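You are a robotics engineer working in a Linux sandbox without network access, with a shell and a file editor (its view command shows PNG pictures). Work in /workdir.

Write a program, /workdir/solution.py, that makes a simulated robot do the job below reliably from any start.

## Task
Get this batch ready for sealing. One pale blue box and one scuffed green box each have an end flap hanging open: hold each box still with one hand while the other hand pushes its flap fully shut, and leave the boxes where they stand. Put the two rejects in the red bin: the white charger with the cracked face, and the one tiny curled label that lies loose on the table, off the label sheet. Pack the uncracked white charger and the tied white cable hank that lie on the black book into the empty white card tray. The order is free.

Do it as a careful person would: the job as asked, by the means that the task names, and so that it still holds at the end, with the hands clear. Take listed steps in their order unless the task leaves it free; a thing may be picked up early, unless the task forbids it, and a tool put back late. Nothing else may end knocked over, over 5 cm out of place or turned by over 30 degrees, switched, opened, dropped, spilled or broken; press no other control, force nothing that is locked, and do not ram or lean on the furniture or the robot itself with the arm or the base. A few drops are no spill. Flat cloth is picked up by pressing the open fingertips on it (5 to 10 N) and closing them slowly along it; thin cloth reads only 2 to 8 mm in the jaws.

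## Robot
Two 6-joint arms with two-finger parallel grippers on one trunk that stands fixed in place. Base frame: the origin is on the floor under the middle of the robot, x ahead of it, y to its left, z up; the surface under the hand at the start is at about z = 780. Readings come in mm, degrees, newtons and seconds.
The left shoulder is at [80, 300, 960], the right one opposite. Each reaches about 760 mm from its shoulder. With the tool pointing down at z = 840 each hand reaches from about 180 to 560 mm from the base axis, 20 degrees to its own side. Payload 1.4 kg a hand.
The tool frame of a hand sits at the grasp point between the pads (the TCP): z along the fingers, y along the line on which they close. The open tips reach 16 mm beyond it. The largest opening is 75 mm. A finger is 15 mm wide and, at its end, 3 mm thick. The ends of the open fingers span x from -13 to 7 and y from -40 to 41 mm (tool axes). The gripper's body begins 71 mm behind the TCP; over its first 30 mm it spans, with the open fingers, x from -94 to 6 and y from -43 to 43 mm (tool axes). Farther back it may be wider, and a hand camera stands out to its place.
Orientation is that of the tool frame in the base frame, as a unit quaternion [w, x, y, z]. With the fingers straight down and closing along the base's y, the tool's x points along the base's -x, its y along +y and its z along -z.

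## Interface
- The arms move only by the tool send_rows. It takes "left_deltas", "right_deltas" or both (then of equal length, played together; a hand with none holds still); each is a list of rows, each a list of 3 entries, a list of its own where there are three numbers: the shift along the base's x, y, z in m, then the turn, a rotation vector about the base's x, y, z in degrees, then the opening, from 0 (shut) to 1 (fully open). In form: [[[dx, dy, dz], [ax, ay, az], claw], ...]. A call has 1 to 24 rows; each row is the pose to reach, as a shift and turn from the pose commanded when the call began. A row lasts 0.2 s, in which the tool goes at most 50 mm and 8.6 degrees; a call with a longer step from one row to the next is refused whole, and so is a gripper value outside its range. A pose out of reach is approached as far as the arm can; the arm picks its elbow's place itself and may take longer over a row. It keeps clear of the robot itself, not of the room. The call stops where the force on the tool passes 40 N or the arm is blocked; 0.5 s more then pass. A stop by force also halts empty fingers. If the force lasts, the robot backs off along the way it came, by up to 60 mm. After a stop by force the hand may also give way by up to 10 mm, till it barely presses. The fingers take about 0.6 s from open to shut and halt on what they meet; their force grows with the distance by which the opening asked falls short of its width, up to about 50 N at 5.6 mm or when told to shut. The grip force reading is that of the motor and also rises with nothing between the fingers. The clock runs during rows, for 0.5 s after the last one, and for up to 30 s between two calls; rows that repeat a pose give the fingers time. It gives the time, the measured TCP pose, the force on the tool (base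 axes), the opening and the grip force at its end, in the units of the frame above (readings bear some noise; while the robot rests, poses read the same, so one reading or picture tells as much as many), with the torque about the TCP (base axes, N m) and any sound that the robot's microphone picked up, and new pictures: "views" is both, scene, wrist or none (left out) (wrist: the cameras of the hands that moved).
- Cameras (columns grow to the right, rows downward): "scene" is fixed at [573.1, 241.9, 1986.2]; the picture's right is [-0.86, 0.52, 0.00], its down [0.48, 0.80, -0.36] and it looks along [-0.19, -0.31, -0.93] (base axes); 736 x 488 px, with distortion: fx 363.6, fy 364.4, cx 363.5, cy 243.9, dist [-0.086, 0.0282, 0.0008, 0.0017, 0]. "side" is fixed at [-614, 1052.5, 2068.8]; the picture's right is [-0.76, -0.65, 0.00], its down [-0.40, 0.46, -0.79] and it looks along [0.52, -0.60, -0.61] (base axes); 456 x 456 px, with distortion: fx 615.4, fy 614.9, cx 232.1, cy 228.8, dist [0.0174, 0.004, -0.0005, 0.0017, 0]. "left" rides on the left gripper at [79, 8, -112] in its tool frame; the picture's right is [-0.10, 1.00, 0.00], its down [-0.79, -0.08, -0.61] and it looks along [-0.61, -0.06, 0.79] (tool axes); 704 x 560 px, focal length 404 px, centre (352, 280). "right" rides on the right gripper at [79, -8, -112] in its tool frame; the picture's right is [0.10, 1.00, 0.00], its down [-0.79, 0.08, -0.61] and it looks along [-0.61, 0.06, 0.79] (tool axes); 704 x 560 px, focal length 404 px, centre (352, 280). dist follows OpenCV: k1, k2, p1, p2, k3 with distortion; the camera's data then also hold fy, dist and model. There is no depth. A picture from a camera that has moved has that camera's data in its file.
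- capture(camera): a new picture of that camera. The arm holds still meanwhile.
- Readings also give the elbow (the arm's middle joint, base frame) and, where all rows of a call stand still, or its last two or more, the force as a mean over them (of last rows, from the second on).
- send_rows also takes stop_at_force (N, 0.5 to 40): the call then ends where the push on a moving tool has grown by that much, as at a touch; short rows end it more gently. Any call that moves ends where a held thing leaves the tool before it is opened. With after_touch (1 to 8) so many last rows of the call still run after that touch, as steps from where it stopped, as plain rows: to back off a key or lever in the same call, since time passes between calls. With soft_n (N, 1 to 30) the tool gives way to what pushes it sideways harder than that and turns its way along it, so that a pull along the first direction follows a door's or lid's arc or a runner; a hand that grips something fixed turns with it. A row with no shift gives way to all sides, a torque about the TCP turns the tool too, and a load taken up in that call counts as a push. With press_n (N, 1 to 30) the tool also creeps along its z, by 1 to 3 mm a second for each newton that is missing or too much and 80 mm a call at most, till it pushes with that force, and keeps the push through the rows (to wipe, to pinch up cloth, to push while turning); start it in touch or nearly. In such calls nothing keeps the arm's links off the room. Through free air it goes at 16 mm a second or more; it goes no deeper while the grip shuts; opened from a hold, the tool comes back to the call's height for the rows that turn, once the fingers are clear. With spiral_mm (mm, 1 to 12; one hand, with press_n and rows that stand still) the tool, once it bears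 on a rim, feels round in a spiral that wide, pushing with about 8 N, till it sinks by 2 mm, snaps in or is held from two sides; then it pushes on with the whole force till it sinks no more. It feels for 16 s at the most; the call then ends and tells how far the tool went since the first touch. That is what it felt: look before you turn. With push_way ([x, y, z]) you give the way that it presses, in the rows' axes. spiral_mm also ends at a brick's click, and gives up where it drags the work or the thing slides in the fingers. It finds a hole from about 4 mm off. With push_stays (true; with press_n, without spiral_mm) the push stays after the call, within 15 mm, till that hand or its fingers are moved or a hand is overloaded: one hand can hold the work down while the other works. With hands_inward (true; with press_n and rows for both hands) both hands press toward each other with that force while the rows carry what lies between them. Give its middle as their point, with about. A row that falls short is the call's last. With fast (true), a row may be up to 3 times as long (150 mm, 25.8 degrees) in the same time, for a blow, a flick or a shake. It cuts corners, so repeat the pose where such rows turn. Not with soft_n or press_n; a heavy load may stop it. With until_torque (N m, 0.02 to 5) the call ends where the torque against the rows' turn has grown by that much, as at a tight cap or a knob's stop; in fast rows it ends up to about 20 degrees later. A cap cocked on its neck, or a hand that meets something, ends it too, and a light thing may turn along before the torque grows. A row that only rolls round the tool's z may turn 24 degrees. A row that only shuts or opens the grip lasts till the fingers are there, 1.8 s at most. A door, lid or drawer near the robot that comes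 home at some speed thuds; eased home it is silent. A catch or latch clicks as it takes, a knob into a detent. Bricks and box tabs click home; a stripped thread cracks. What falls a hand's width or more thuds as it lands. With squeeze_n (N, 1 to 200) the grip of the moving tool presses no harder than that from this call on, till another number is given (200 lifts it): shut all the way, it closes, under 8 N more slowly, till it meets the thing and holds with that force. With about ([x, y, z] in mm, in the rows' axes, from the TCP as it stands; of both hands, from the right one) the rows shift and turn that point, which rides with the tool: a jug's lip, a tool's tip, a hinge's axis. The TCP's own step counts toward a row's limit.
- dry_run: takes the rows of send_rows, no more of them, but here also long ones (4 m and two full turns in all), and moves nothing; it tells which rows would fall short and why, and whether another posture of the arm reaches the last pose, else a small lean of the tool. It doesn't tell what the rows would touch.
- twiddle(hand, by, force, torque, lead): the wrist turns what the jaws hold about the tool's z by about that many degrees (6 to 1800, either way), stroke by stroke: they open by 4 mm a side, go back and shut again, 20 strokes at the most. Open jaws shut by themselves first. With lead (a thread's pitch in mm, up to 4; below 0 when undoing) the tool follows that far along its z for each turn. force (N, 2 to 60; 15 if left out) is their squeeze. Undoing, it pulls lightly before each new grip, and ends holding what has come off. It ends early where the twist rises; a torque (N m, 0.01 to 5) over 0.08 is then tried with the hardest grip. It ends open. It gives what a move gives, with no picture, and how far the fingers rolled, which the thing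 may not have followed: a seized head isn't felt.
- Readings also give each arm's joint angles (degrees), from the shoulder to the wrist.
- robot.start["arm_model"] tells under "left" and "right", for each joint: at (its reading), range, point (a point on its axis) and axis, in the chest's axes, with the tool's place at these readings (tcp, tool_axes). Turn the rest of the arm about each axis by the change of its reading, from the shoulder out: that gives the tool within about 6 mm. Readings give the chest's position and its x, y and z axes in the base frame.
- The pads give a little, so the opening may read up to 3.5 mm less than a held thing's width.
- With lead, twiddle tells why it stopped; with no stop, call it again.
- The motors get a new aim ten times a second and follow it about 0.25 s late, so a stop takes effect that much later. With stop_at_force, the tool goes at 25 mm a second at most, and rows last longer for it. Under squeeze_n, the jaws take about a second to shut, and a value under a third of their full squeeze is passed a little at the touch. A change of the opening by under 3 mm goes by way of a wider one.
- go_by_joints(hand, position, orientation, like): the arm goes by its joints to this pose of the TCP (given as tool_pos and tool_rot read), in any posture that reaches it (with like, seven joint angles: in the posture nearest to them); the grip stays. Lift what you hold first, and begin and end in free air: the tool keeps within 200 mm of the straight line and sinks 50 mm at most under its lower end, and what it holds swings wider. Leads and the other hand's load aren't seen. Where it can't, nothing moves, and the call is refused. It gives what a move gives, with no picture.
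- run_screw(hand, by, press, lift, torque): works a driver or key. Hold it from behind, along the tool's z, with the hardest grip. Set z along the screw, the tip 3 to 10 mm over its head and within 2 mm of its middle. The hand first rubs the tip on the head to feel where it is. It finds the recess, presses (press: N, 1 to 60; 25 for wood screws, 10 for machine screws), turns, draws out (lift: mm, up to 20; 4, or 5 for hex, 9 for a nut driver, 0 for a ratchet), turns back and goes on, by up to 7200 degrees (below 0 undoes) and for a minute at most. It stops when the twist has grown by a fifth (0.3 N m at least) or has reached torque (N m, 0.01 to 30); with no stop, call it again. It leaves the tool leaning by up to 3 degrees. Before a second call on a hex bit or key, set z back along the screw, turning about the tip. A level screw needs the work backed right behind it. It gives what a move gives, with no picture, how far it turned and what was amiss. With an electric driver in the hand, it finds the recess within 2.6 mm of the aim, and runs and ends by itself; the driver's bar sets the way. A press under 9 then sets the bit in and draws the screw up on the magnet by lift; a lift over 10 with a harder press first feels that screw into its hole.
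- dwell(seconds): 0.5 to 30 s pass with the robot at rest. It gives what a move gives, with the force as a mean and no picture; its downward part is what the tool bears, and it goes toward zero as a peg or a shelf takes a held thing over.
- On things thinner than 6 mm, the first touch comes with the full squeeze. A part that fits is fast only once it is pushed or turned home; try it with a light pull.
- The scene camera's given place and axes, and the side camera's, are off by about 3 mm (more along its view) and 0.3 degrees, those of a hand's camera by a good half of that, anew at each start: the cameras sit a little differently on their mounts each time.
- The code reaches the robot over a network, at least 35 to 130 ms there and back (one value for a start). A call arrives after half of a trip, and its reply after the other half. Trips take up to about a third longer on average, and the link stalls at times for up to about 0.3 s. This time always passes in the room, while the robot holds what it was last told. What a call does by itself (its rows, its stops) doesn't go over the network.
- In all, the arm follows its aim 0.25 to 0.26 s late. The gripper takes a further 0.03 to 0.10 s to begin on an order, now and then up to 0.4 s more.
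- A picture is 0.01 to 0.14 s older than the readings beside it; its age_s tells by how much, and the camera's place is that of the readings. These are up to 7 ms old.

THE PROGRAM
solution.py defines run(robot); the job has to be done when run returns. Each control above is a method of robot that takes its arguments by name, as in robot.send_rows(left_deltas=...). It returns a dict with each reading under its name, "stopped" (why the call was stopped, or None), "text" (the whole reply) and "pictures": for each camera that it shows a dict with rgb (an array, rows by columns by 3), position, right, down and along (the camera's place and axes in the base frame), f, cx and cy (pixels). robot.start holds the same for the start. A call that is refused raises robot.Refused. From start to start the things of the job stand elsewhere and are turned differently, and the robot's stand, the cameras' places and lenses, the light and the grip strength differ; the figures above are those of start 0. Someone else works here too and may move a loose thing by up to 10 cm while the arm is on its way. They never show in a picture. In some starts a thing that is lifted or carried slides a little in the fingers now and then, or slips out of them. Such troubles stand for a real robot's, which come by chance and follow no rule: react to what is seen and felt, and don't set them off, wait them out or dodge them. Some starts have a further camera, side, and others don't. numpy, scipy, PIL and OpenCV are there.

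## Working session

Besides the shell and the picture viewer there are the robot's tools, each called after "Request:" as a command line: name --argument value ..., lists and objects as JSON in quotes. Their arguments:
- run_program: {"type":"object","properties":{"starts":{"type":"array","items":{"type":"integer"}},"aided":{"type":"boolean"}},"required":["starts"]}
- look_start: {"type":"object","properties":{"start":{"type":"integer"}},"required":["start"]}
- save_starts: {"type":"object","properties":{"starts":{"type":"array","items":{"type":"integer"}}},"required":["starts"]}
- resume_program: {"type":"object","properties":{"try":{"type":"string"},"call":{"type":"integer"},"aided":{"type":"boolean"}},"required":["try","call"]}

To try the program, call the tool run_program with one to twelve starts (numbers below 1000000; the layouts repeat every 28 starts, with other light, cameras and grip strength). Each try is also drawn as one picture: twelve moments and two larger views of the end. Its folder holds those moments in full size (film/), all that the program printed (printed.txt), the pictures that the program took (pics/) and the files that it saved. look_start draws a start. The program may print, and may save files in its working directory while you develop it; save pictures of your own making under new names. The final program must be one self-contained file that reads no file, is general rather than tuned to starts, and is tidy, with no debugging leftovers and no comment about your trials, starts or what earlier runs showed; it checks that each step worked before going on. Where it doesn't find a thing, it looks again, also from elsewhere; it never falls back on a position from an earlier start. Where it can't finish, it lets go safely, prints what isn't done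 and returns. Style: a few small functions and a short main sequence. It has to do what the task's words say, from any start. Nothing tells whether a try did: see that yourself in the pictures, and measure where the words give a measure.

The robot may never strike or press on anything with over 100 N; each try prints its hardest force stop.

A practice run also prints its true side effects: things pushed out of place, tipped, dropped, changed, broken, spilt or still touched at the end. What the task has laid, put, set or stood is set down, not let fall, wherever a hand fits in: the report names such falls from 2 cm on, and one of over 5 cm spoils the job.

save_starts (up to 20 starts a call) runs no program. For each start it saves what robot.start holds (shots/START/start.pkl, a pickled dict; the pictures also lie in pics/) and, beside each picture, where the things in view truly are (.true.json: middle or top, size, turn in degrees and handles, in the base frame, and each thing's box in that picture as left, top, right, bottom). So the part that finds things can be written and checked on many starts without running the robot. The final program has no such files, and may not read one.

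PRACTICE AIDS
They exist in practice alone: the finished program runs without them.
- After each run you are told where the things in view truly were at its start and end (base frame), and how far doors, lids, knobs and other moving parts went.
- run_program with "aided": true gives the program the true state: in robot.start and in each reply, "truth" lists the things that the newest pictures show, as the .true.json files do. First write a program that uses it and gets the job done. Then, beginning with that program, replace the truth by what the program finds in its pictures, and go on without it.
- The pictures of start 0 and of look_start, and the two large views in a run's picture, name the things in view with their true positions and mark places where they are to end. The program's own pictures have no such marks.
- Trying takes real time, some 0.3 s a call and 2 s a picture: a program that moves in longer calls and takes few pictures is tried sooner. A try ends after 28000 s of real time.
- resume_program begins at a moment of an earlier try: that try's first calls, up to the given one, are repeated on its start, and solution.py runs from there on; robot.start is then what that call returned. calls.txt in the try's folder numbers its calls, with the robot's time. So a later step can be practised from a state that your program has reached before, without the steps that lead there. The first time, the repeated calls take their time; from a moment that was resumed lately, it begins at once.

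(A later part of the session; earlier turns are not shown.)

```bash
cd /workdir/src; cat d_plan.py e_arm.py
```

```text
# ---------------------------------------------------------------- planning

# A plan holds poses from high above down to the goal, their cost, and the opening to come down with.
Plan = namedtuple('Plan', 'poses cost width')
# A held thing: its name, its origin and axes in the tool frame, and the plan that took it.
Load = namedtuple('Load', 'name origin axes plan')
PAD = np.array([-1., 0., 6.])
HOVER = 8


def corners(load):
    """Points all over a held thing, in the tool frame."""
    points = [grid(*[np.linspace(-h, h, 2 + int(h / 12)) for h in b.half]) @ b.axes.T + b.centre
              for b in SOLIDS[load.name] or SHAPES[load.name] if b.colour is not PINK]
    return np.concatenate(points) @ load.axes.T + load.origin


def hand_balls(width, load=None):
    """The hand, and what it holds, as centres and radii in the tool frame."""
    fingers = [(x, side * (width / 2 + y), z, 0)
               for z, rear, front, thick in finger_sections((16, 9, 1, -8, -17, -26, -36, -46, -55))
               for x in np.linspace(rear, front, 2 + int((front - rear) / 24))
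               for side in (-1, 1) for y in (0, thick)]
    balls = np.concatenate([
        fingers, grid(np.linspace(-91, 2, 7), np.linspace(-1, 1, 7) * (width / 2 + 22), [-62], [6]),
        grid(np.linspace(-87, -2, 6), span(38, 19), (-76, -94), [9]),
        grid([-44], [0], (-115, -145, -175), [34]), grid((5, 25, 45, 65), [0], [-117], [11]),
        [(84, 0, -119, 19)]])
    balls[:, 3] += .03 * (16 - balls[:, 2])
    if load:
        balls = np.r_[balls, np.pad(corners(load), ((0, 0), (0, 1)))]
    return balls[:, :3], balls[:, 3]


def body_balls(hand, positions, axes, balls):
    """The hand's balls at these poses, with wrist and forearm."""
    (_, _), (_, _), (elbow, _), (neck, _), (wrist, ahead), _ = joint_lines(hand, positions, axes)
    arm = np.stack([wrist + 75 * ahead, wrist + 35 * ahead, *np.linspace(neck, elbow, 6)], 1)
    return (np.concatenate([balls[0] @ inverse(axes) + positions[:, None], arm], 1),
            np.r_[balls[1], 42, 42, np.full(6, 51)])


def clearance(hand, positions, axes, balls, obstacles, other=None):
    """The room, up to 30 mm, that the arm has at each pose, also from the other arm's balls."""
    centres, radii = body_balls(hand, positions, axes, balls)
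    room = np.full(centres.shape[:2], 30.) + radii
    for b in obstacles:
        near = (centres[..., 2] < b.centre[2] + abs(b.axes[2]) @ b.half + room)
        room[near] = np.minimum(room[near], distance(centres[near], b))
    if other is not None:
        gaps, index = cKDTree(other[0]).query(centres, distance_upper_bound=170)
        room = np.minimum(room, gaps - np.r_[other[1], 0][index])
    return (room - radii).min(1)


def within_reach(coords):
    """The same arm coordinates, drawn in and pitched up as far as the arm's limits ask."""
    coords = np.array(coords)
    for _ in range(3):
        pitch = np.radians(coords[..., 3])
        level = np.sqrt(np.maximum(496 ** 2 - (coords[..., 2] + NECK * np.cos(pitch)) ** 2, 0))
        coords[..., 1] = np.minimum(coords[..., 1], level + 20 + NECK * np.sin(pitch))
        coords[..., 3] = np.maximum(coords[..., 3], 87 - arm_plane(coords)[2])
    return coords


def stops(top):
    """Heights over a goal at which to stop on the way down past a top or a rim."""
    return max(95, top + 40), top + 15, *np.linspace(top + 3, 0, 3 + int(top / 50))


def way_in(arm, positions, axes, heights, upright):
    """Poses at these heights over goals: straight above them up to a height, then drawn back."""
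    back = axes[..., 2] * (1, 1, 0)
    poses = []
    for height in heights:
        pose = positions + height * UP - back * max(height - upright, 0), axes
        poses.append(arm.posed(within_reach(arm.coords(pose))) if height > upright else pose)
    return poses


def choose(arm, stages, cost, room):
    """The cheapest way through the stages, counting the arm's limits and tight room.

    stages(index) gives poses, the goal last, and room(index) the clearance, for some candidates.
    """
    def cramped(spare):
        return np.where(spare > 0, 16 * np.exp(-abs(spare) / 6), np.inf)

    index = np.flatnonzero(np.isfinite(cost))
    least = cost[index] + cramped(slack(arm.coords(stages(index)[-1])))
    index, least = index[np.argsort(least)], np.sort(least)
    best, lowest = None, np.inf
    for first in range(0, min(len(index), 6000), 100):
        if least[first] >= lowest:
            break
        batch = index[first:first + 100]
        free, spare = room(batch), np.min([slack(arm.coords(pose)) for pose in stages(batch)], 0)
        total = np.where(free > 0, cost[batch] + cramped(spare) + 30 * np.exp(-abs(free) / 3), np.inf)
        if total.min() < lowest:
            best, lowest = batch[total.argmin()], total.min()
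    if best is None:
        raise Trouble('the %s hand has no way there' % arm.hand)
    return [(positions[0], axes[0]) for positions, axes in stages([best])], lowest


def plan_descent(arm, positions, axes, cost, width, heights, upright, obstacles=None, other=None):
    """The best of these goals to come down to from above."""
    world, balls = arm.world, hand_balls(width, arm.load)
    obstacles = world.obstacles() if obstacles is None else obstacles

    def stages(index):
        return way_in(arm, positions[index], axes[index], heights, upright)

    def room(index):
        return np.min([clearance(arm.hand, *pose, balls, obstacles, other) for pose in stages(index)], 0)

    cost = cost + .03 * norm(turn_between(arm.pose[1], axes))
    return Plan(*choose(arm, stages, cost, room), width)


def plan_view(arm, target, twist=0):
    """A pose from which the hand's camera looks down on a point."""
    bearing = azimuth(target - root(arm.hand))
    twists, tilts, aways = grid(span(80, 10), np.arange(0, 51, 5), np.arange(70, 260, 15)).T
    axes = facing(bearing + twists, tilts)
    positions = target - axes[..., 2] * aways[:, None]
    cost = .1 * abs(twists - twist) + .15 * abs(tilts - 10) + .05 * abs(aways - 145)
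    tall = [b._replace(half=b.half + 25) for b in arm.world.obstacles()]
    return plan_descent(arm, positions, axes, cost, 75, (0,), 0, tall).poses[0]


def plan_grasp(arm, name, tilt_wanted):
    """A grasp from above, across the thing's width, or across the label's curl."""
    world, flat = arm.world, name == 'label'
    flips, tilts, leans = grid((0, 180), np.arange(-20, 56, 5), span(16, 4)).T
    axes = facing(world.places[name][2] + flips + 90, tilts, leans)
    middle = world.point(name, (0, -2, 0) if flat else (0, 0, size(name)[2] / 2))
    positions = middle - axes @ (TIP if flat else PAD)
    cost = .25 * abs(tilts - tilt_wanted) + (1 + flat) * .7 * abs(leans)
    plans = []
    for gap, price in ((20, 0), (12, 5)):
        width = GRIP_WIDTH[name] + gap
        tips = grid((-4, 6), (-width / 2 - 2, width / 2 + 2), [16]) @ inverse(axes) + positions[:, None]
        lift = np.maximum(world.bases[name] + (1 if flat else 3) - tips[..., 2].min(1), 0)
        try:
            plans.append(plan_descent(arm, positions + lift[:, None] * UP, axes, cost + price, width,
                                      stops(size(name)[2]), 42))
        except Trouble as trouble:
            failure = trouble
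    if not plans:
        raise failure
    return min(plans, key=lambda plan: plan.cost)


def tray_spots(world, name):
    """Headings in the tray's axes, points for the thing's middle, and what each costs."""
    first = not any(world.holds('tray', other) for other in GRIP_WIDTH)
    quarter, skew, along, aside = grid((0, 90, 180, 270), span(12, 6), span(8, 8), span(39, 3)).T
    points = apply(rot('z', quarter), np.c_[along, aside, 0 * aside])
    wall = np.where(quarter % 180, *size('tray')[:2]) - GRIP_WIDTH[name] / 2 - 18
    cost = .2 * abs(skew) + .1 * abs(along) + first * (.8 * abs(abs(aside) - wall) - .8 * wall)
    return quarter + skew, points, np.where(abs(aside) > 5, cost, np.inf)


def bin_spots():
    """Headings in the bin's axes, points for the gripper's middle, and what each costs."""
    quarter, skew, x, y, drop = grid((0, 90, 180, 270), span(20, 10), span(10, 10), span(60, 15), (0, 14, 34)).T
    return quarter + skew, np.c_[x, y, drop], .1 * abs(skew) + .1 * abs(x) + .03 * abs(y) + 2 * drop


def plan_set_down(arm, container):
    """A pose that sets the held thing on the floor of the tray or the bin."""
    world, load, deep = arm.world, arm.load, container == 'bin'
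    headings, points, costs = bin_spots() if deep else tray_spots(world, load.name)
    slants = grid(np.arange(-10, 41, 10), span(16, 16)) if deep else grid(np.arange(0, 56, 5), span(30, 10))
    spot, slant = grid(np.flatnonzero(np.isfinite(costs)), np.arange(len(slants))).astype(int).T
    axes = facing(world.places[container][2] + headings[spot], *slants[slant].T)
    width = GRIP_WIDTH[load.name] + 7
    held = corners(load)
    middle = (held.min(0) + held.max(0)) / 2
    positions = world.point(container, points[spot]) - axes @ ((-44, 0, -45) if deep else middle)
    tips = grid((-4, 6), (-width / 2 - 3, width / 2 + 3), [17.5])
    lowest = (axes[:, 2] @ np.r_[held, tips].T).min(1)
    positions[:, 2] = TABLE + SUPPORTS[container] + points[spot, 2] - lowest
    fall = axes[:, 2] @ middle - lowest - size(load.name)[2] / 2
    cost = costs[spot] + fall * (.5 if deep else 1.2) + .1 * abs(slants[slant, 1])
    cost += 4 * (world.beside('label', positions) < 32)
    return plan_descent(arm, positions, axes, cost, width, stops(size(container)[2]), 85 if deep else 42)


def tilt_for(world, hand, container):
    """About the least tilt of the tool with which the hand reaches into a container."""
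    tilts = np.arange(0, 51, 5)
    target = world.point(container, (0, 0, 20))
    axes = facing(azimuth(target - root(hand)), tilts)
    short = slack(arm_coords(hand, target - axes @ PAD, axes)) < 25
    return 0 if container == 'bin' else min(5 * short.sum(), 45)


def flap_track(name, angles):
    """Where, in a box's axes, a fingertip bears on the flap as it stands at these angles."""
    hinge, length, sense = FLAPS[name][:3]
    edge = apply(rot('x', sense * np.asarray(angles)), (0, 0, sense * length))
    return hinge + edge * ((1, 1, .7) if sense > 0 else .76) - 5 * UP * (sense > 0)


def plan_push(arm, name, other=None):
    """A way for the shut fingers to go tip first along the flap's arc, from above to shut."""
    world, balls = arm.world, hand_balls(0)
    inward = rot('z', world.places[name][2])[:, 1]
    twists, tilts, leans, aside = grid(span(90, 10), np.arange(0, 56, 5), span(40, 10), span(15, 15)).T
    axes = facing(azimuth(inward) + twists, tilts, leans)
    fingers = balls[0][balls[1] < 1.3]
    forward = inward @ axes @ fingers.T
    lead = forward[:, fingers[:, 2] > 15].max(1) - forward[:, fingers[:, 2] < -5].max(1)
    offset = aside[:, None] * np.cross(inward, UP) - axes @ TIP - 3 * inward
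    track = world.point(name, flap_track(name, np.linspace(HANGING + 18, 0, 9)))
    start = track[0] - 8 * inward
    obstacles = [b for b in world.obstacles() if not any(
        np.allclose(b.centre, part.centre) for part in world.blocks(name)[1:])]

    def stages(index):
        return (way_in(arm, start + offset[index], axes[index], (70, 0), 0)
                + [(point + offset[index], axes[index]) for point in track])

    def room(index):
        poses = stages(index)
        poses = [poses[0], poses[1], poses[6], (poses[-1][0] - 7 * inward, poses[-1][1])]
        return np.min([clearance(arm.hand, *pose, balls, obstacles, other) for pose in poses], 0)

    cost = 3 * np.maximum(3 - lead, 0) + .03 * abs(twists) + .08 * abs(leans) + .1 * abs(aside) + .05 * tilts
    return Plan(*choose(arm, stages, cost + .03 * norm(turn_between(arm.pose[1], axes)), room), 0)


def swept(arm, plan):
    """The balls that an arm fills along a plan, with its berth."""
    poses = plan.poses[:2] + plan.poses[2::4]
    centres, radii = body_balls(arm.hand, *map(np.array, zip(*poses)), hand_balls(plan.width))
    return centres.reshape(-1, 3), np.tile(radii, len(poses)) + arm.berth


def plan_hold(arm, name, other=None):
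    """A pose with both fingertips on a box's top, clear of the other arm."""
    half_x, half_y, top = size(name)
    headings, tilts, x, y = grid(np.arange(0, 360, 15), np.arange(0, 51, 5), span(half_x - 24, 17),
                                 span(half_y - 24, 14)).T
    axes = facing(headings, tilts)
    positions = arm.world.point(name, np.c_[x, y, np.full(len(x), top + HOVER)]) - axes @ (5, 0, 16)
    return plan_descent(arm, positions, axes, .1 * tilts + .1 * abs(x) + .03 * abs(y), 24, (65, 0), 0,
                        other=other)


def plan_route(arm, goal, width, other):
    """The lowest way over everything from the present pose to a goal, in steps of one row."""
    hand, balls, obstacles = arm.hand, hand_balls(width, arm.load), arm.world.obstacles()
    ends = np.array([arm.coords(arm.pose), arm.coords(goal)])
    best, widest = None, -np.inf
    for radius, level in itertools.product((np.inf, 260), (0, 40, 80, 130, 190)):
        over = ends.copy()
        over[:, 1] = np.minimum(ends[:, 1], radius)
        over[:, 2] = np.maximum(ends[:, 2], max(ends[:, 2].min() + level, min(ends[:, 2].max(), 150)))
        turns = [ends[0], *within_reach(over), ends[1]]
        coords = np.concatenate([rows_between(hand, a, b) for a, b in zip(turns, turns[1:])] + [ends[1:]])
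        positions, axes = arm.posed(coords)
        away = np.minimum(norm(positions - arm.pose[0]), norm(positions - goal[0]))
        room = (clearance(hand, positions, axes, balls, obstacles, other) - np.minimum(away / 4 - 4, 22)).min()
        room = min(room, slack(coords).min() - min(slack(ends).min(), 4) + 3)
        if room > widest:
            best, widest = (positions, axes), room
        if room > 0:
            break
    if widest < -12:
        raise Trouble('the %s hand finds no free way' % hand)
    return best


def rows_between(hand, a, b):
    positions, axes = arm_pose(hand, np.linspace(a, b, 41))
    steps = max(norm(np.diff(positions, axis=0)).max() / 32, norm(turn_between(axes[:-1], axes[1:])).max() / 6.5)
    return np.linspace(a, b, int(np.ceil(40 * steps - 1e-6)) + 1)[1:]


# ---------------------------------------------------------------- moving

class Arm:
    """One arm with its camera. It is given true poses and sends the rows that lead there."""

    def __init__(self, robot, world, hand):
        self.robot, self.world, self.hand = robot, world, hand
        self.other, self.load, self.opening, self.zero = None, None, 75, np.zeros(3)
        self.way_down, self.berth = [], 22
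        self.note(robot.start)
        picture, (position, axes) = Picture(robot.start['pictures'][hand]), self.reading
        self.eye = (picture.position - position) @ axes, axes.T @ picture.axes
        self.seen_from = self.reading

    def note(self, reply):
        w, x, y, z = reply[self.hand + '_tool_rot']
        self.reading = np.array(reply[self.hand + '_tool_pos']), Rotation.from_quat([x, y, z, w]).as_matrix()
        self.width, self.reply = reply[self.hand + '_width'], reply

    @property
    def pose(self):
        return self.world.true_pose(self.hand, self.reading)

    def coords(self, pose):
        return arm_coords(self.hand, *self.world.reading(self.hand, pose))

    def posed(self, coords):
        return self.world.true_pose(self.hand, arm_pose(self.hand, coords))

    def balls(self):
        position, axes = self.pose
        centres, radii = body_balls(self.hand, position[None], axes[None], hand_balls(self.width, self.load))
        return centres[0], radii + 12

    def send(self, poses, step=45, **options):
        """Goes through poses in rows no longer than step; tells why it was stopped, if it was."""
        path = [self.reading]
        for pose in poses:
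            (position, axes), goal = path[-1], self.world.reading(self.hand, pose)
            shift, spin = goal[0] - position, turn_between(axes, goal[1])
            count = int(max(norm(shift) / step, norm(spin) / 8)) + 1
            path += [(position + shift * k / count, turn(spin * k / count) @ axes) for k in range(1, count + 1)]
        for first in range(0, len(path) - 1, 24):
            position, axes = path[first]
            rows = [[((p - position) / 1000).tolist(), turn_between(axes, a).tolist(), self.opening / 75]
                    for p, a in path[first + 1:first + 25]]
            reply = self.robot.send_rows(**{self.hand + '_deltas': rows}, **options)
            self.note(reply)
            self.other.note(reply)
            self.check_load()
            self.berth = min(self.berth + 4 * ('the other arm' in reply['text']), 34)
            if reply['stopped'] or 'out of reach' in reply['text']:
                return reply['stopped'] or 'out of reach'
        return None

    def check_load(self):
        if self.load and self.width < GRIP_WIDTH[self.load.name] - 8:
            name, self.load = self.load.name, None
            self.world.put(name, (*self.pose[0][:2], 0))
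            raise Trouble('the %s slipped from the fingers' % name)

    def move(self, poses, step=45):
        """Goes through free air; tells whether the arm reached all the poses."""
        stopped = self.send(poses, step)
        if stopped and stopped != 'out of reach':
            raise Trouble('the %s hand was stopped: %s' % (self.hand, stopped))
        return not stopped

    def settle(self, pose, tolerance):
        """Works off what friction and sag leave between the hand and a pose in free air."""
        for _ in range(6):
            miss = max(norm(self.pose[0] - pose[0]), norm(turn_between(self.pose[1], pose[1])))
            if miss < tolerance or not self.move([pose], 20):
                break
        if norm(self.pose[0] - pose[0]) > 20:
            raise Trouble('the %s hand does not get there' % self.hand)

    def creep(self, pose, way, give):
        """Goes on to a pose along a way till the hand lags by give; tells how far it stays short."""
        position, axes = pose
        lag, limit = 0, np.inf
        for _ in range(5):
            short = way @ (position - self.pose[0])
            step = np.clip(short, 0, limit)
            stopped = self.send([(position + (step - short) * way, axes)], 5, stop_at_force=22)
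            miss = position - self.pose[0]
            lag, limit = lag + step - short + way @ miss + 15 * bool(stopped), 8
            if lag > give or (way @ miss < 1.8 and norm(np.cross(way, miss)) < 1.8):
                break
        return way @ miss

    def travel(self, goal, opening=None):
        """Goes over everything to a pose. An empty hand takes the given opening on the way."""
        self.leave()
        if opening is not None and not self.load:
            self.opening = opening
        for _ in range(3):
            if self.move(zip(*plan_route(self, goal, max(self.width, self.opening), self.other.balls()))):
                return self.settle(goal, 6)
        if norm(self.pose[0] - goal[0]) > 20:
            raise Trouble('the %s hand does not get there' % self.hand)

    def leave(self):
        """Goes back up the way that the hand came down."""
        way, self.way_down = self.way_down, []
        if way:
            self.move([pose for pose in way[:1:-1] if pose[0][2] > self.pose[0][2]] + way[1::-1], 8)
            self.settle(way[0], 10)

    def grip(self, opening, squeeze=200):
        self.opening = opening
        self.send([self.pose], squeeze_n=squeeze)

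    def rise(self, height):
        position, axes = self.pose
        self.move([self.posed(within_reach(self.coords((position + height * UP, axes))))], 15)

    def park(self):
        goal = self.posed((80 * SIDE[self.hand], 270, 190, 10, 0, 0))
        if norm(goal[0] - self.pose[0]) > 30:
            self.travel(goal)

    def capture(self):
        """A picture in the tool frame."""
        picture = Picture(self.robot.capture(camera=self.hand)['pictures'][self.hand])
        picture.position, picture.axes = self.eye
        picture.tones -= self.zero
        return picture

    def observe(self, picture, reading, watched=None):
        """Sets a picture into the room and learns from the landmarks in it."""
        def aim(error):
            position, axes = corrected(self.hand, reading, error)
            return position + axes @ self.eye[0], axes @ self.eye[1]

        picture.position, picture.axes = self.eye
        for hull in hand_hulls(self.width):
            picture.blank(hull, 4)
        if self.load:
            picture.blank(corners(self.load), 14)
        self.world.arm_moved(self.hand, self.seen_from, reading)
        self.seen_from = reading
        if watched in LANDMARKS:
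            picture.position, picture.axes = aim(self.world.state[self.world.slot[self.hand]])
            notice_move(self.world, picture, watched)
        self.world.observe(picture, self.hand, aim)
        return picture

    def look(self, watched=None):
        return self.observe(self.capture(), self.reading, watched)


def park(*arms):
    """Takes the arms out to their sides, whichever can go first."""
    for arm in arms * 2:
        with suppress(Trouble):
            arm.park()
```

```bash
cd /workdir/src; cat f_find.py g_job.py; cat ../dev/wrap.py; cat ../dev/mk.sh; cat ../dev/ed.py
```

```text
# ---------------------------------------------------------------- finding

TABLE_AREA = np.array([(220, -740, -190), (820, 640, 190)])
SURVEY = {'left': (('book', 0), ('tray', -40), ('green box', 30), ('blue box', -20)),
          'right': (('blue box', 30), ('green box', -30), ('cracked charger', 40), ('bin', -20))}
RESTS_ON = {'charger': ('book', 'tray'), 'hank': ('book', 'tray'), 'cracked charger': ('bin',), 'label': ('bin',)}
# The likeness from which a thing counts as seen.
SEEN = {'label': .3, 'bin': .6}


def apart(a, b):
    """How far two places differ, a degree counting like a millimetre."""
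    return max(norm(a[:2] - b[:2]), abs(wrap(a[2] - b[2])))


def may_lie_on(name, under):
    return under in RESTS_ON.get(name, ())


def best_place(world, picture, name, area):
    """Where in an area a thing shows best, off the other things, and how well."""
    def allowed(points):
        if name in FLAPS:
            return np.max([norm(points - root(hand)[:2]) for hand in SIDE], 0) < 735
        others = [other for other in world.places if other != name and not may_lie_on(name, other)
                  and not may_lie_on(other, name)]
        return np.all([points[:, 0] > 200] + [world.beside(other, points) > 3 for other in others], 0)

    if name == 'bin':
        return locate_bin(picture, area)
    place, score = locate(picture, name, area, partial(world.support, name), world.flaps.get(name, 0), allowed)
    if name in world.places and name not in (*FLAPS, 'label'):
        place[2] = world.places[name][2] + wrap(place[2] - world.places[name][2], 180)
    return place, score


def find(world, picture, name, area):
    """Takes a thing's place from a picture; tells whether it shows there."""
    place, score = best_place(world, picture, name, area)
    if score > SEEN.get(name, .38):
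        world.put(name, place)
    return score > SEEN.get(name, .38)


def notice_move(world, picture, name):
    """Takes a new place for a landmark that clearly shows better there than where it stood."""
    known = world.places[name]
    place, score = best_place(world, picture, name, around(known, 120))
    if apart(place, known) > 8 and score > SEEN.get(name, .38):
        if score > best_place(world, picture, name, around(known, 7, 4))[1] + (.05 if name == 'bin' else .12):
            world.put(name, place)
    world.forget(world.slot[name], .98)


def scene_picture(robot, world):
    """A picture of the scene camera, its pose corrected, and that pose for any error."""
    picture = Picture(robot.capture(camera='scene')['pictures']['scene'])
    picture.tones -= table_tone([picture])
    position, axes = picture.position, picture.axes

    def aim(error):
        return position + error[3:], turn(error[:3]) @ axes

    picture.position, picture.axes = aim(world.state[world.slot['scene']])
    return picture, aim


def overview(robot, world):
    """Finds the larger things, and the pale specks among which the label is."""
    picture, aim = scene_picture(robot, world)
    for name in ('blue box', 'green box', 'blue stack', 'green stack', 'book', 'tray', 'bin'):
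        find(world, picture, name, TABLE_AREA)
    world.observe(picture, 'scene', aim)
    return picture


def survey(arm):
    """Looks at the landmarks from several sides, to learn the arm's errors and its camera's."""
    world, shots = arm.world, []
    for name, twist in SURVEY[arm.hand]:
        if name in world.places:
            with suppress(Trouble):
                arm.travel(plan_view(arm, world.point(name), twist), 75)
            shots.append((arm.capture(), arm.reading, name))
    mean = copy.copy(shots[0][0])
    mean.tones = np.mean([picture.tones for picture, *_ in shots], 0)
    arm.eye = arm.eye[0] + mount_shift(arm.hand, mean), arm.eye[1]
    pictures = [arm.observe(picture, reading) for picture, reading, _ in shots]
    arm.zero = table_tone(pictures)
    for picture, _, name in shots:
        picture.tones -= arm.zero
        if name in LANDMARKS:
            notice_move(world, picture, name)
    return pictures


def sight(arm, name, reach):
    """Looks from where the hand is and updates a thing's place; tells whether it shows."""
    picture = arm.look(name)
    return name in LANDMARKS or find(arm.world, picture, name, around(arm.world.places[name], reach))


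def hints(arm, name):
    """Points to look at for a thing: where it was, what the scene camera shows, then all over."""
    world = arm.world
    if name in world.places:
        yield world.places[name][:2]
    if name in ('charger', 'hank') and 'book' in world.places:
        yield from world.point('book', grid([0], (-55, 55), [0]))[:, :2]
    park(arm, arm.other)
    picture = scene_picture(arm.robot, world)[0]
    if name == 'label':
        others = set(world.places) - {name}
        yield from [point for point in specks(picture, TABLE_AREA)
                    if not any(world.beside(other, point[None])[0] < 8 for other in others)][:6]
    else:
        yield best_place(world, picture, name, TABLE_AREA)[0][:2]
    yield from grid((380, 560), np.arange(550, -250, -180) * SIDE[arm.hand])


def search(arm, name):
    for point in hints(arm, name):
        with suppress(Trouble):
            arm.travel(plan_view(arm, np.r_[point, TABLE]), 75)
            if find(arm.world, arm.look(), name, around(point, 130)):
                return
    raise Trouble('the %s was not found' % name)


def lies_there(world, picture, name):
    """Whether something stands out from the floor of the tray or the bin where a thing was set."""
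    half_x, half_y, height = size(name)
    tones = picture.at(world.point(name, grid(span(half_x + 12, 1), span(half_y + 12, 1), [height / 2])))
    tones = tones[np.isfinite(tones[:, 0])]
    return len(tones) > 0 and np.sum(norm(tones - np.median(tones, 0)) > .3) > 30


def shows_shut(world, picture, name):
    """Whether a box's colour covers its end up to the top, and nothing of the table before it."""
    half_x, half_y, top = size(name)
    rows = [(-half_y - 7, 0)] + [(-half_y, z) for z in np.linspace(top / 2, top - 5, 4)]
    tones = picture.at(world.point(name, [grid(span(half_x - 10, 3), [y], [z]) for y, z in rows]))
    alike = match(tones, np.array(SHAPES[name][0].colour))
    coloured = (alike > .2).sum(1) > (alike <= .2).sum(1)
    return coloured[1:].all() and not coloured[0]
# ---------------------------------------------------------------- the jobs

def follow(plan, before, after):
    """A plan carried along with its thing from one place to another."""
    spin = rot('z', after[2] - before[2])
    return plan._replace(poses=[(spin @ (position - (*before[:2], 0)) + (*after[:2], 0), spin @ axes)
                                for position, axes in plan.poses])


def approach(arm, name, planner):
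    """Goes over a thing and looks, anew if it has moved; gives a plan that fits its place."""
    places = arm.world.places
    for _ in range(4):
        before, plan = places[name], planner()
        arm.travel(plan.poses[0], plan.width)
        if not sight(arm, name, 120):
            search(arm, name)
        elif apart(before, places[name]) < 9:
            return follow(plan, before, places[name])
    raise Trouble('the %s does not show at one place' % name)


def close_in(arm, name, plan):
    """Comes down to just over a thing and aims once more."""
    before = arm.world.places[name]
    arm.way_down = plan.poses[:2]
    arm.move(plan.poses[:2], 10)
    arm.settle(plan.poses[1], 4)
    if not sight(arm, name, 20) or apart(before, arm.world.places[name]) > 9:
        raise Trouble('the %s is no longer where it was' % name)
    return follow(plan, before, arm.world.places[name])


def lower(arm, plan):
    """Comes down the last part of a plan till the hand is held up; gives the height still to go."""
    arm.way_down = plan.poses
    for pose in plan.poses[2:]:
        if arm.creep(pose, -UP, 28) > 6:
            break
    return arm.pose[0][2] - plan.poses[-1][0][2]


def taken(arm, name, plan):
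    """The thing as it sits in the shut jaws, squared and centred by them."""
    position, axes = arm.pose
    origin, own = (arm.world.point(name) - position) @ axes, axes.T @ rot('z', arm.world.places[name][2])
    across_jaws = own[:, 0]
    square = turn(np.degrees(np.cross(across_jaws, (0, np.sign(across_jaws[1]), 0))))
    middle = own[:, 2] * size(name)[2] / 2
    return Load(name, (origin + middle) * (1, 0, 1) - square @ middle, square @ own, plan)


def pick_up(arm, name, container):
    world = arm.world
    plan = approach(arm, name, lambda: plan_grasp(arm, name, tilt_for(world, arm.hand, container)))
    plan = close_in(arm, name, plan)
    if lower(arm, plan) > 6:
        raise Trouble('the fingers met something over the %s' % name)
    arm.grip(0, 2 if name == 'label' else 200)
    if abs(arm.width - GRIP_WIDTH[name]) > 9:
        arm.grip(plan.width)
        raise Trouble('the jaws did not close on the %s' % name)
    arm.load = taken(arm, name, plan)
    place = world.places.pop(name)
    arm.leave()
    if find(world, arm.look(), name, around(place, 30)):
        arm.load = None
        raise Trouble('the %s stayed behind' % name)


def let_go(arm, width):
    (position, axes), load = arm.pose, arm.load
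    arm.load = None
    arm.grip(width)
    arm.world.put(load.name, (*(position + axes @ load.origin)[:2], azimuth(axes @ load.axes[:, 0])))
    arm.leave()


def set_down(arm, container):
    world, name = arm.world, arm.load.name
    plan = approach(arm, container, lambda: plan_set_down(arm, container))
    plan = close_in(arm, container, plan)
    if lower(arm, plan) > 13:
        raise Trouble('the hand met something over the %s' % container)
    let_go(arm, plan.width)
    if not lies_there(world, arm.look(), name):
        del world.places[name]
        raise Trouble('the %s does not show in the %s' % (name, container))


def put_back(arm):
    """Sets what a hand still holds down where it was taken."""
    plan = arm.load.plan
    arm.travel(plan.poses[0])
    arm.move(plan.poses[:2], 10)
    lower(arm, plan)
    let_go(arm, plan.width)


def carry(arm, name, container):
    world = arm.world
    if container not in world.places:
        search(arm, container)
    if not arm.load:
        if name not in world.places:
            search(arm, name)
        pick_up(arm, name, container)
    set_down(arm, container)


def roles(arms, name):
    """The arm that pushes a flap, and the room that it leaves to the one that holds the box."""
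    options = []
    for pusher, hold_first in itertools.product(arms, (False, True)):
        holder = pusher.other
        with suppress(Trouble):
            spared = swept(holder, plan_hold(holder, name)) if hold_first else None
            push = plan_push(pusher, name, spared)
            hold = plan_hold(holder, name, swept(pusher, push))
            options.append((push.cost + hold.cost, pusher, swept(holder, hold)))
    if not options:
        raise Trouble('the two hands do not fit at the %s' % name)
    return min(options, key=lambda option: option[0])[1:]


def hold_down(arm, name, other):
    """Presses on a box's top and keeps the push."""
    plan = close_in(arm, name, approach(arm, name, lambda: plan_hold(arm, name, other)))
    stopped = arm.send([arm.pose] * 14, press_n=13, push_way=[0, 0, -1], push_stays=True)
    sunk = plan.poses[-1][0][2] - arm.pose[0][2]
    if stopped or abs(sunk - HOVER) > 8 or arm.reply[arm.hand + '_ft_force'][2] < 4:
        raise Trouble('the %s hand does not bear on the %s' % (arm.hand, name))


def push_home(arm, name, plan):
    """Pushes a flap along its arc till the box holds the fingers up, and draws back."""
    inward = rot('z', arm.world.places[name][2])[:, 1]
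    for part in np.array_split(range(2, len(plan.poses)), 5):
        arm.send([plan.poses[i] for i in part], 5, stop_at_force=25)
    position, axes = plan.poses[-1]
    arm.creep((position + 2 * inward, axes), inward, 14)
    short = arm.creep((position + 9 * inward, axes), inward, 12)
    arm.settle((position - 15 * inward + 5 * UP, axes), 9)
    arm.leave()
    if short > 13:
        raise Trouble('the flap of the %s did not go home' % name)


def shut_flap(arms, name):
    world = arms[0].world
    if name not in world.places:
        search(arms[0], name)
    park(*arms)
    pusher, spared = roles(arms, name)
    holder = pusher.other
    plan = approach(pusher, name, lambda: plan_push(pusher, name, spared))
    before = world.places[name]
    hold_down(holder, name, swept(pusher, plan))
    if apart(before, world.places[name]) > 9:
        raise Trouble('the %s has moved' % name)
    push_home(pusher, name, close_in(pusher, name, follow(plan, before, world.places[name])))
    holder.leave()
    world.flaps[name] = 0
    if not shows_shut(world, pusher.look(), name):
        world.flaps[name] = HANGING
        raise Trouble('the flap of the %s does not show shut' % name)


def attempt(arms, job, *arguments):
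    """Tries a job a few times, and ends with empty hands; tells what went wrong, if it failed."""
    for _ in range(4):
        try:
            return job(*arguments)
        except (Trouble, arms[0].robot.Refused) as trouble:
            reason = str(trouble)
        for arm in arms:
            with suppress(Trouble):
                arm.leave()
    for arm in arms:
        if arm.load:
            with suppress(Trouble):
                put_back(arm)
    return reason


def get_to_know(robot, left, right):
    """Clears the view, finds the things and learns the arms' errors."""
    world = left.world
    for arm in (left, right):
        arm.rise(95)
    park(left, right)
    picture = overview(robot, world)
    first = survey(left)[0]
    for name in ('charger', 'hank') * ('book' in world.places):
        find(world, first, name, around(world.places['book'], 130))
    find(world, picture, 'cracked charger', TABLE_AREA)
    park(left)
    survey(right)


def run(robot):
    world = World()
    arms = left, right = Arm(robot, world, 'left'), Arm(robot, world, 'right')
    left.other, right.other = right, left
    get_to_know(robot, left, right)
    jobs = {'bin the label': (carry, right, 'label', 'bin'),
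            'bin the cracked charger': (carry, right, 'cracked charger', 'bin'),
            'pack the charger': (carry, left, 'charger', 'tray'),
            'pack the hank': (carry, left, 'hank', 'tray'),
            'shut the blue box': (shut_flap, arms, 'blue box'),
            'shut the green box': (shut_flap, arms, 'green box')}
    undone = dict.fromkeys(jobs, 'not begun')
    for _ in range(2):
        undone = {task: reason for task in undone if (reason := attempt(arms, *jobs[task]))}
    park(left, right)
    for task, reason in undone.items():
        print('Not done: %s, since %s.' % (task, reason))


# ================= dev wrapper
import time, pickle, traceback
np.set_printoptions(precision=1, suppress=True, linewidth=220)
G = type('G', (), dict(n=0, clock=0, depth=0, looks=[], shots=[], rgb=None, arms={}))
def log(*a):
    print(*a, file=open('log.txt', 'a'))
class Proxy:
    def __init__(s, r): s.r = r; s.start = r.start; s.Refused = r.Refused
    def capture(s, **k):
        G.n += 1; G.shots.append(G.n); o = s.r.capture(**k); G.rgb = o['pictures'][k['camera']]; return o
    def send_rows(s, **k):
        G.n += 1; o = s.r.send_rows(**k); G.clock = o['clock']; return o
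_pinit = Picture.__init__
def pinit(s, d):
    _pinit(s, d); s.rgb = d['rgb']; s.n = G.n
Picture.__init__ = pinit
_send = Arm.send
def send(s, poses, step=45, **o):
    poses = list(poses); h = s.hand; G.arms[h] = s
    try: r = _send(s, poses, step, **o)
    except Trouble:
        log('   %3d LOST' % G.n, s.pose[0], s.width, s.reply['stopped'], s.reply['text'][-300:] if not s.reply['stopped'] else ''); raise
    extra = [l[:200] for l in s.reply['text'].split('\n') if not l.startswith(('left_', 'right_', 'chest', 'clock', 'left joints', 'right joints', 'truth'))]
    log('   %3d %5.1f' % (G.n, G.clock), h[0], len(poses), poses[-1][0], 'err', s.pose[0] - poses[-1][0], '%.1f' % norm(turn_between(s.pose[1], poses[-1][1])), 'F', np.array(s.reply[h + '_ft_force']), 'w', s.width, 'G' if o else '', extra or '')
    return r
Arm.send = send
def draw(im, pic, blocks, col, k=1):
    for b in blocks:
        if (b.centre - pic.position) @ pic.axes[:, 2] < 50 + .3 * b.half.max(): continue
        m, p, o, t = edges(b, 1000)
        for a, c in zip(m - p, m + p):
            u = pic.project(np.array([a, c]) @ b.axes.T + b.centre) * k
            cv2.line(im, tuple((u[0] * 8 - 4).astype(int)), tuple((u[1] * 8 - 4).astype(int)), col, 1, cv2.LINE_AA, 3)
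def overlay(w, pic, cam):
    im = (255 * (pic.rgb[..., ::-1] / 255) ** .75).astype(np.uint8).copy()
    for n in w.places: draw(im, pic, w.blocks(n), (0, 255, 255) if n in LANDMARKS else (255, 0, 255))
    a = G.arms.get(cam)
    if a and a.load:
        p, R = a.pose
        draw(im, pic, [b._replace(centre=p + R @ (a.load.origin + a.load.axes @ b.centre), axes=R @ a.load.axes @ b.axes) for b in SHAPES[a.load.name]], (0, 255, 0))
    cv2.imwrite('v%03d.jpg' % pic.n, im[:400] if cam != 'scene' else im); pic.cam = cam
_obs = World.observe
def obs(w, pic, cam, aim):
    sh = []; ff = w.fine_fit; p0, a0 = aim(w.state[w.slot[cam]])
    def spy(*a):
        o = ff(*a); sh.append((o[2], len(a[1]))); return o
    w.fine_fit = spy; ok = _obs(w, pic, cam, aim); del w.fine_fit
    at = np.array([0, 0, 140. if cam != 'scene' else 1200])
    log('  look', pic.n, cam, ok, '%.2f/%d' % (sh[-1] if sh else (0, 0)), 'jump', pic.position + pic.axes @ at - p0 - a0 @ at, '%.1f' % norm(turn_between(a0, pic.axes)))
    overlay(w, pic, cam); a = G.arms.get(cam)
    G.looks.append(dict(n=pic.n, k=G.shots.index(pic.n), cam=cam, position=pic.position, axes=pic.axes, world=copy.deepcopy(w.__dict__), arm=a and {k: v for k, v in a.__dict__.items() if k in ('hand', 'load', 'opening', 'zero', 'reading', 'width', 'eye')}))
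    return ok
World.observe = obs
_bp = best_place
def best_place(w, pic, name, area):
    t = time.process_time(); o = _bp(w, pic, name, area)
    log('  best', pic.n, name, o[0], '%.2f' % o[1], 'd', o[0] - w.places[name] if name in w.places else '', '%.1fs' % (time.process_time() - t)); return o
_find = find
def find(w, pic, *a):
    o = _find(w, pic, *a)
    if hasattr(pic, 'cam'): overlay(w, pic, pic.cam)
    return o
def traced(name):
    f = globals()[name]
    def g(*a, **k):
        t = time.process_time(); tag = [x if isinstance(x, str) else x.hand for x in a if isinstance(x, (str, Arm))]
        if name in ('survey', 'search', 'pick_up', 'set_down', 'shut_flap', 'put_back', 'hold_down', 'push_home'): log('>', name, *tag, '@%d' % G.n)
        try: o = f(*a, **k)
        except Trouble as e:
            log('!!', name, *tag, e); raise
        if isinstance(o, Plan):
            p, R = o.poses[-1]; e = Rotation.from_matrix(R @ DOWN).as_euler('ZXY', degrees=True)
            log('  ' + name, *tag, p, 'head %.0f tilt %.0f lean %.0f w %.0f cost %.0f slack %.0f' % (e[0], -e[2], e[1], o.width, o.cost, min(slack(a[0].coords(q)) for q in o.poses)), '%.1fs' % (time.process_time() - t))
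        if name in ('mount_shift', 'lies_there', 'shows_shut', 'lower'): log('  =' + name, o)
        return o
    globals()[name] = g
for n_ in TRACED if 'TRACED' in globals() else ('mount_shift', 'survey', 'search', 'pick_up', 'set_down', 'shut_flap', 'put_back', 'hold_down', 'push_home', 'lies_there', 'shows_shut', 'lower', 'plan_route', 'plan_grasp', 'plan_set_down', 'plan_push', 'plan_hold'): traced(n_)
_run = run
def run(robot):
    try: _run(Proxy(robot))
    except Exception:
        log(traceback.format_exc()); print(traceback.format_exc()[-600:])
    log('END calls', G.n, 'clock', G.clock, 'cpu %.0f' % time.process_time())
    for l in G.looks:
        if l['arm'] and l['arm']['load']: l['arm']['load'] = tuple(l['arm']['load'])[:3] + (None,)
    pickle.dump(G.looks, open('looks.pkl', 'wb'))
ONLY = None
_attempt = attempt
def attempt(arms, job, *a):
    if ONLY and not any(x in ONLY for x in a if isinstance(x, str)): return None
    return _attempt(arms, job, *a)
cd /workdir/src; python3 -c "
import glob
open('/workdir/dev/sol.py','w').write('\n\n'.join(open(f).read().rstrip('\n')+'\n' for f in sorted(glob.glob('[a-z]_*.py'))))"
cat /workdir/dev/sol.py /workdir/dev/wrap.py > /workdir/solution.py
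import os
def sub(p,a,b,n=1):
    p=os.path.join('/workdir/src',p); s=open(p).read(); assert a in s,(p,a); open(p,'w').write(s.replace(a,b) if n==0 else s.replace(a,b,n))
def func(p,name,new):
    """replace a top-level function or a method"""
    import re
    p=os.path.join('/workdir/src',p); s=open(p).read()
    m=re.search(r'^( *)def %s\('%name,s,re.M); assert m,name
    ind=m.group(1); e=re.compile(r'\n+(?= {0,%d}[^ \n])'%len(ind)).search(s,s.index('\n',m.end()))
    end=e.start() if e else len(s.rstrip('\n'))
    new=new.strip('\n')
    if not new: s=s[:m.start()]+s[end:].lstrip('\n')
    else: s=s[:m.start()]+new+s[end:]
    open(p,'w').write(s)
```

```bash
cd /workdir/src; sed -n 72,130p b_vis.py; cat ../dev/c3.py; cat ../dev/ds.py; cat ../dev/k4.py; cat ../dev/xh.py; cat ../dev/sm.py
```

```text
def likeness(picture, pairs, places, base):
    """How well, up to 1, the outline of a thing shows at each of these places."""
    (inner, outer, one, two), colour = pairs[:, :4].transpose(1, 0, 2), pairs[:, 4:]
    axes = rot('z', places[:, 2])
    origin = np.c_[places[:, :2], np.broadcast_to(base, len(places))][:, None]
    sight = (picture.position - origin) @ axes - (inner + outer) / 2
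    a, b = ((sight * normal).sum(-1, keepdims=True) for normal in (one, two))
    outline, rounded = (a * b < 0)[..., 0], (abs(b) * one + abs(a) * two) / np.hypot(a, b) - one - two
    within, without = (picture.at((p + rounded) @ inverse(axes) + origin) for p in (inner, outer))
    shows = np.tanh(2.5 * ((within - without) * colour[:, 0]).sum(-1)) * (.4 + .6 * match(within, colour))
    return (np.nan_to_num(shows, nan=.15) * outline).sum(1) / outline.sum(1)


def climb(score, seeds, steps, rounds=3):
    """Moves each seed to its best neighbour a few times; gives seeds and scores, best first."""
    moves = grid(*[(0, -1, 1)] * len(steps)) * steps
    for _ in range(rounds):
        tried = seeds[:, None] + moves
        scores = score(tried.reshape(-1, len(steps))).reshape(len(seeds), -1)
        seeds = tried[np.arange(len(seeds)), scores.argmax(1)]
    order = np.argsort(-scores.max(1))
    return seeds[order], scores.max(1)[order]


def around(place, reach, swing=180):
    """An area: the lowest and the highest x, y and yaw."""
    return np.r_[place, 0][:3] + np.outer((-1, 1), (reach, reach, swing))


def inside(area, places):
    return ((area[0] <= places) & (places <= area[1])).all(-1)


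def ticks(area, *steps):
    """Evenly spaced values along each of an area's axes."""
    return [(low + high) / 2 + span((high - low) / 2, step) for low, high, step in zip(*area, steps)]


def spots(picture, name, area, base, step):
    """The likeliest middles of a thing in an area: where its colour stands out."""
    xs, ys = ticks(area, step, step)
    points = grid(xs, ys, [0])
    points[:, 2] = base(points) + size(name)[2] / 2
    colour, tones = np.array(SHAPES[name][0].colour), picture.at(points)
    tone = (tones @ colour[0] * match(tones, colour)).reshape(len(xs), len(ys))
    shown = np.isfinite(tone)

    def blurred(width):
        weight = gaussian_filter(shown.astype(float), width / step)
        return gaussian_filter(np.nan_to_num(tone), width / step) / np.maximum(weight, .05)

    width = np.sqrt(size(name)[:2].prod())
    return points[np.argsort((blurred(1.5 * width) - blurred(.5 * width)).ravel()), :2]


def locate(picture, name, area, base, flap_angle, allowed):
    """The best place for a thing in an area, and its likeness there."""
from ds import *
import sys
for run in sorted(glob.glob('/workdir/runs/%s_start*'%sys.argv[1])):
    run=run.split('/')[-1]; L=list(looks(run)); T=truth_of(run)
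    for name in sys.argv[2:]:
        B=bests(run,name); o=[]
        for l,g in L:
            if l['n'] in B and len(o)<9:
                p,W=g(); pl,sc=B[l['n']]; n,s=best_place(W,p,name,around(pl,120))
                o.append('%d:%.2f>%.2f(%.0f,%.0f)'%(l['n'],sc,s,norm(n[:2]-pl[:2]),wrap(n[2]-true_place(name,T)[2],180)))
        print(run[2:],name[:7],' '.join(o),flush=True)
from tv import *
from mont import mont
import pickle,glob,json,os,re
def looks(run):
    """yields (record, picture, world)"""
    D='/workdir/runs/'+run; L=pickle.load(open(D+'/looks.pkl','rb'))
    F=sorted(f for f in glob.glob(D+'/pics/*.png') if not os.path.basename(f).startswith('000'))
    zero={l['cam']:l['arm']['zero'] for l in L if l['arm']}; eye={l['cam']:l['arm']['eye'] for l in L if l['arm']}
    for l in L:
        if 'k' not in l: continue
        def get(l=l):
            f=F[l['k']]; assert l['cam'] in f,(f,l['cam'])
            d=json.load(open(f[:-4]+'.json')); d['rgb']=cv2.imread(f)[...,::-1].copy(); p=Picture(d); p.rgb=d['rgb']
            W=World(); W.__dict__.update(l['world'])
            if l['arm']:
                a=l['arm']; p.position,p.axes=eye[l['cam']]; p.tones-=zero[l['cam']]
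                for h in hand_hulls(75 if not a['zero'].any() else a['width']): p.blank(h,4)
                if a['load']: ld=Load(*a['load'][:3],None); p.raw=p.tones.copy(); p.blank(corners(ld),14)
            p.position,p.axes=l['position'],l['axes']
            if not l['arm']: p.tones-=table_tone([p])
            return p,W
        yield l,get
def truth_of(run): return load_start(int(run.split('start')[1])%28)[1]
def rect(p,place,z,rx,ry,res):
    X,Y=np.meshgrid(np.arange(-rx,rx,res),np.arange(-ry,ry,res))
    P=np.stack([X,Y,0*X],-1)@rot('z',place[2]).T+(*place[:2],z); uv=p.project(P).astype(np.float32)-.5
    return cv2.remap(p.rgb[...,::-1].copy(),uv[...,0],uv[...,1],cv2.INTER_CUBIC)
def bests(run,name):
    o={}
    for l in open('/workdir/runs/%s/log.txt'%run):
        m=re.match(r'  best (\d+) %s \[(.*?)\] ([-\d.]+)'%name,l)
        if m: o.setdefault(int(m[1]),(np.array(m[2].split(),float),float(m[3])))
    return o
from sol import *
np.set_printoptions(precision=1,suppress=True,linewidth=200)
STIFF=(80,80,80,12,10,10)
def pressed(hand,pose,force=12):
    tip=pose[0]+pose[1]@TIP
    bends=[np.degrees(np.cross(tip-point,-force*UP)@axis/1000/k) for (point,axis),k in zip(joint_lines(hand,*pose),STIFF)]
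    return corrected(hand,pose,np.r_[bends,np.zeros(11)])
def gap(L,R,wl=0,wr=24):
    a,ra=body_balls('left',L[0][None],L[1][None],hand_balls(wl)); b,rb=body_balls('right',R[0][None],R[1][None],hand_balls(wr))
    d=norm(a[0][:,None]-b[0][None])-ra[:,None]-rb[None]; i,j=np.unravel_index(d.argmin(),d.shape); return d.min().round(1),i-len(ra),j-len(rb),a[0][i],b[0][j]
R=(np.array([524,-208,855.]),facing(-90,0)); P=pressed('right',R); print(P[0]-R[0],turn_between(R[1],P[1]))
for p in ((328.7,-180,871),(379.7,-202.9,801),(444.8,-202.4,827.4),(428,-202,832)):
    L=(np.array(p),facing(-60,40,40)); print(gap(L,R),gap(L,P))
import numpy as np, cv2
np.set_printoptions(precision=1, suppress=True, linewidth=200)
class X:
    def __init__(s, robot, hand='right'): s.r=robot; s.h=hand; s.ims=[]; s.o=robot.start[hand+'_width']/75; s.last=robot.start
    def go(s, d=(0,0,0), o=None, n=1, a=(0,0,0), tag='', pic=True, hold=0, **k):
        if o is not None: s.o=o/75
        rows=[[[x*(i+1)/n/1000 for x in d],[x*(i+1)/n for x in a],s.o] for i in range(n)]
        return s.rows(rows+rows[-1:]*hold,tag,pic,**k)
    def rows(s, rows, tag='', pic=True, **k):
        r=s.r.send_rows(**{s.h+'_deltas':rows},views='wrist' if pic else 'none',**k); s.last=r
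        T=[(t['name'][-5:],t['centre'],t.get('tilt'),t.get('now')) for t in r.get('truth',[]) if 'stray' in t['name']]
        print(tag,np.array(r[s.h+'_tool_pos']),'w',r[s.h+'_width'],'g',r[s.h+'_grasp_force'],'F',r[s.h+'_ft_force'],r['stopped'] or '',T)
        if pic:
            im=(255*(r['pictures'][s.h]['rgb'][...,::-1]/255)**.65).astype(np.uint8)
            im=cv2.resize(im[232-70:232+50,352-60:352+60],(200,200),interpolation=cv2.INTER_CUBIC); cv2.putText(im,tag,(5,20),0,.6,(0,255,255),2); s.ims.append(im)
        return r
    def done(s,cols=8):
        ims=s.ims+[np.zeros_like(s.ims[0])]*(-len(s.ims)%cols)
        cv2.imwrite('x.png',np.vstack([np.hstack(ims[i:i+cols]) for i in range(0,len(ims),cols)]))
"""summary of runs: troubles, stops, check results"""
import sys,glob,re
for d in sorted(glob.glob('/workdir/runs/%s_start*'%sys.argv[1]),key=lambda s:int(s.split('start')[1])):
    L=open(d+'/log.txt').read().split('\n'); print('==',d.split('/')[-1],L[-2][:60]); n=0; last=''
    for l in L:
        m=re.match(r' +(\d+) ',l)
        if m: n=m[1]
        if l.startswith('!!'):
            if l.split()[-4:]!=last: print('  @%s'%n,l[:130])
            last=l.split()[-4:]
        elif 'LOST' in l or ("['" in l and "['heard: thud']" not in l): print('  @%s'%n,l[l.find('[\'') if "['" in l else 0:][:200])
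        elif l.startswith('> search') and 'label' not in l or l.startswith('> put_back') or 'Error' in l: print('  @%s'%n,l[:130])
        elif l.startswith('  best') and ' d [' in l:
            v=[float(x) for x in re.search(r'd \[(.*?)\]',l)[1].split()]; sc=float(re.search(r'\] ([-\d.]+) d',l)[1])
            if max(map(abs,v[:2]))>12 and sc>.38 and not(' bin ' in l and sc<.6) and '-v' in sys.argv: print('   ',l[:100])
    print('   lower',' '.join('%.0f'%float(l.split()[1]) for l in L if l.startswith('  =lower')))
```

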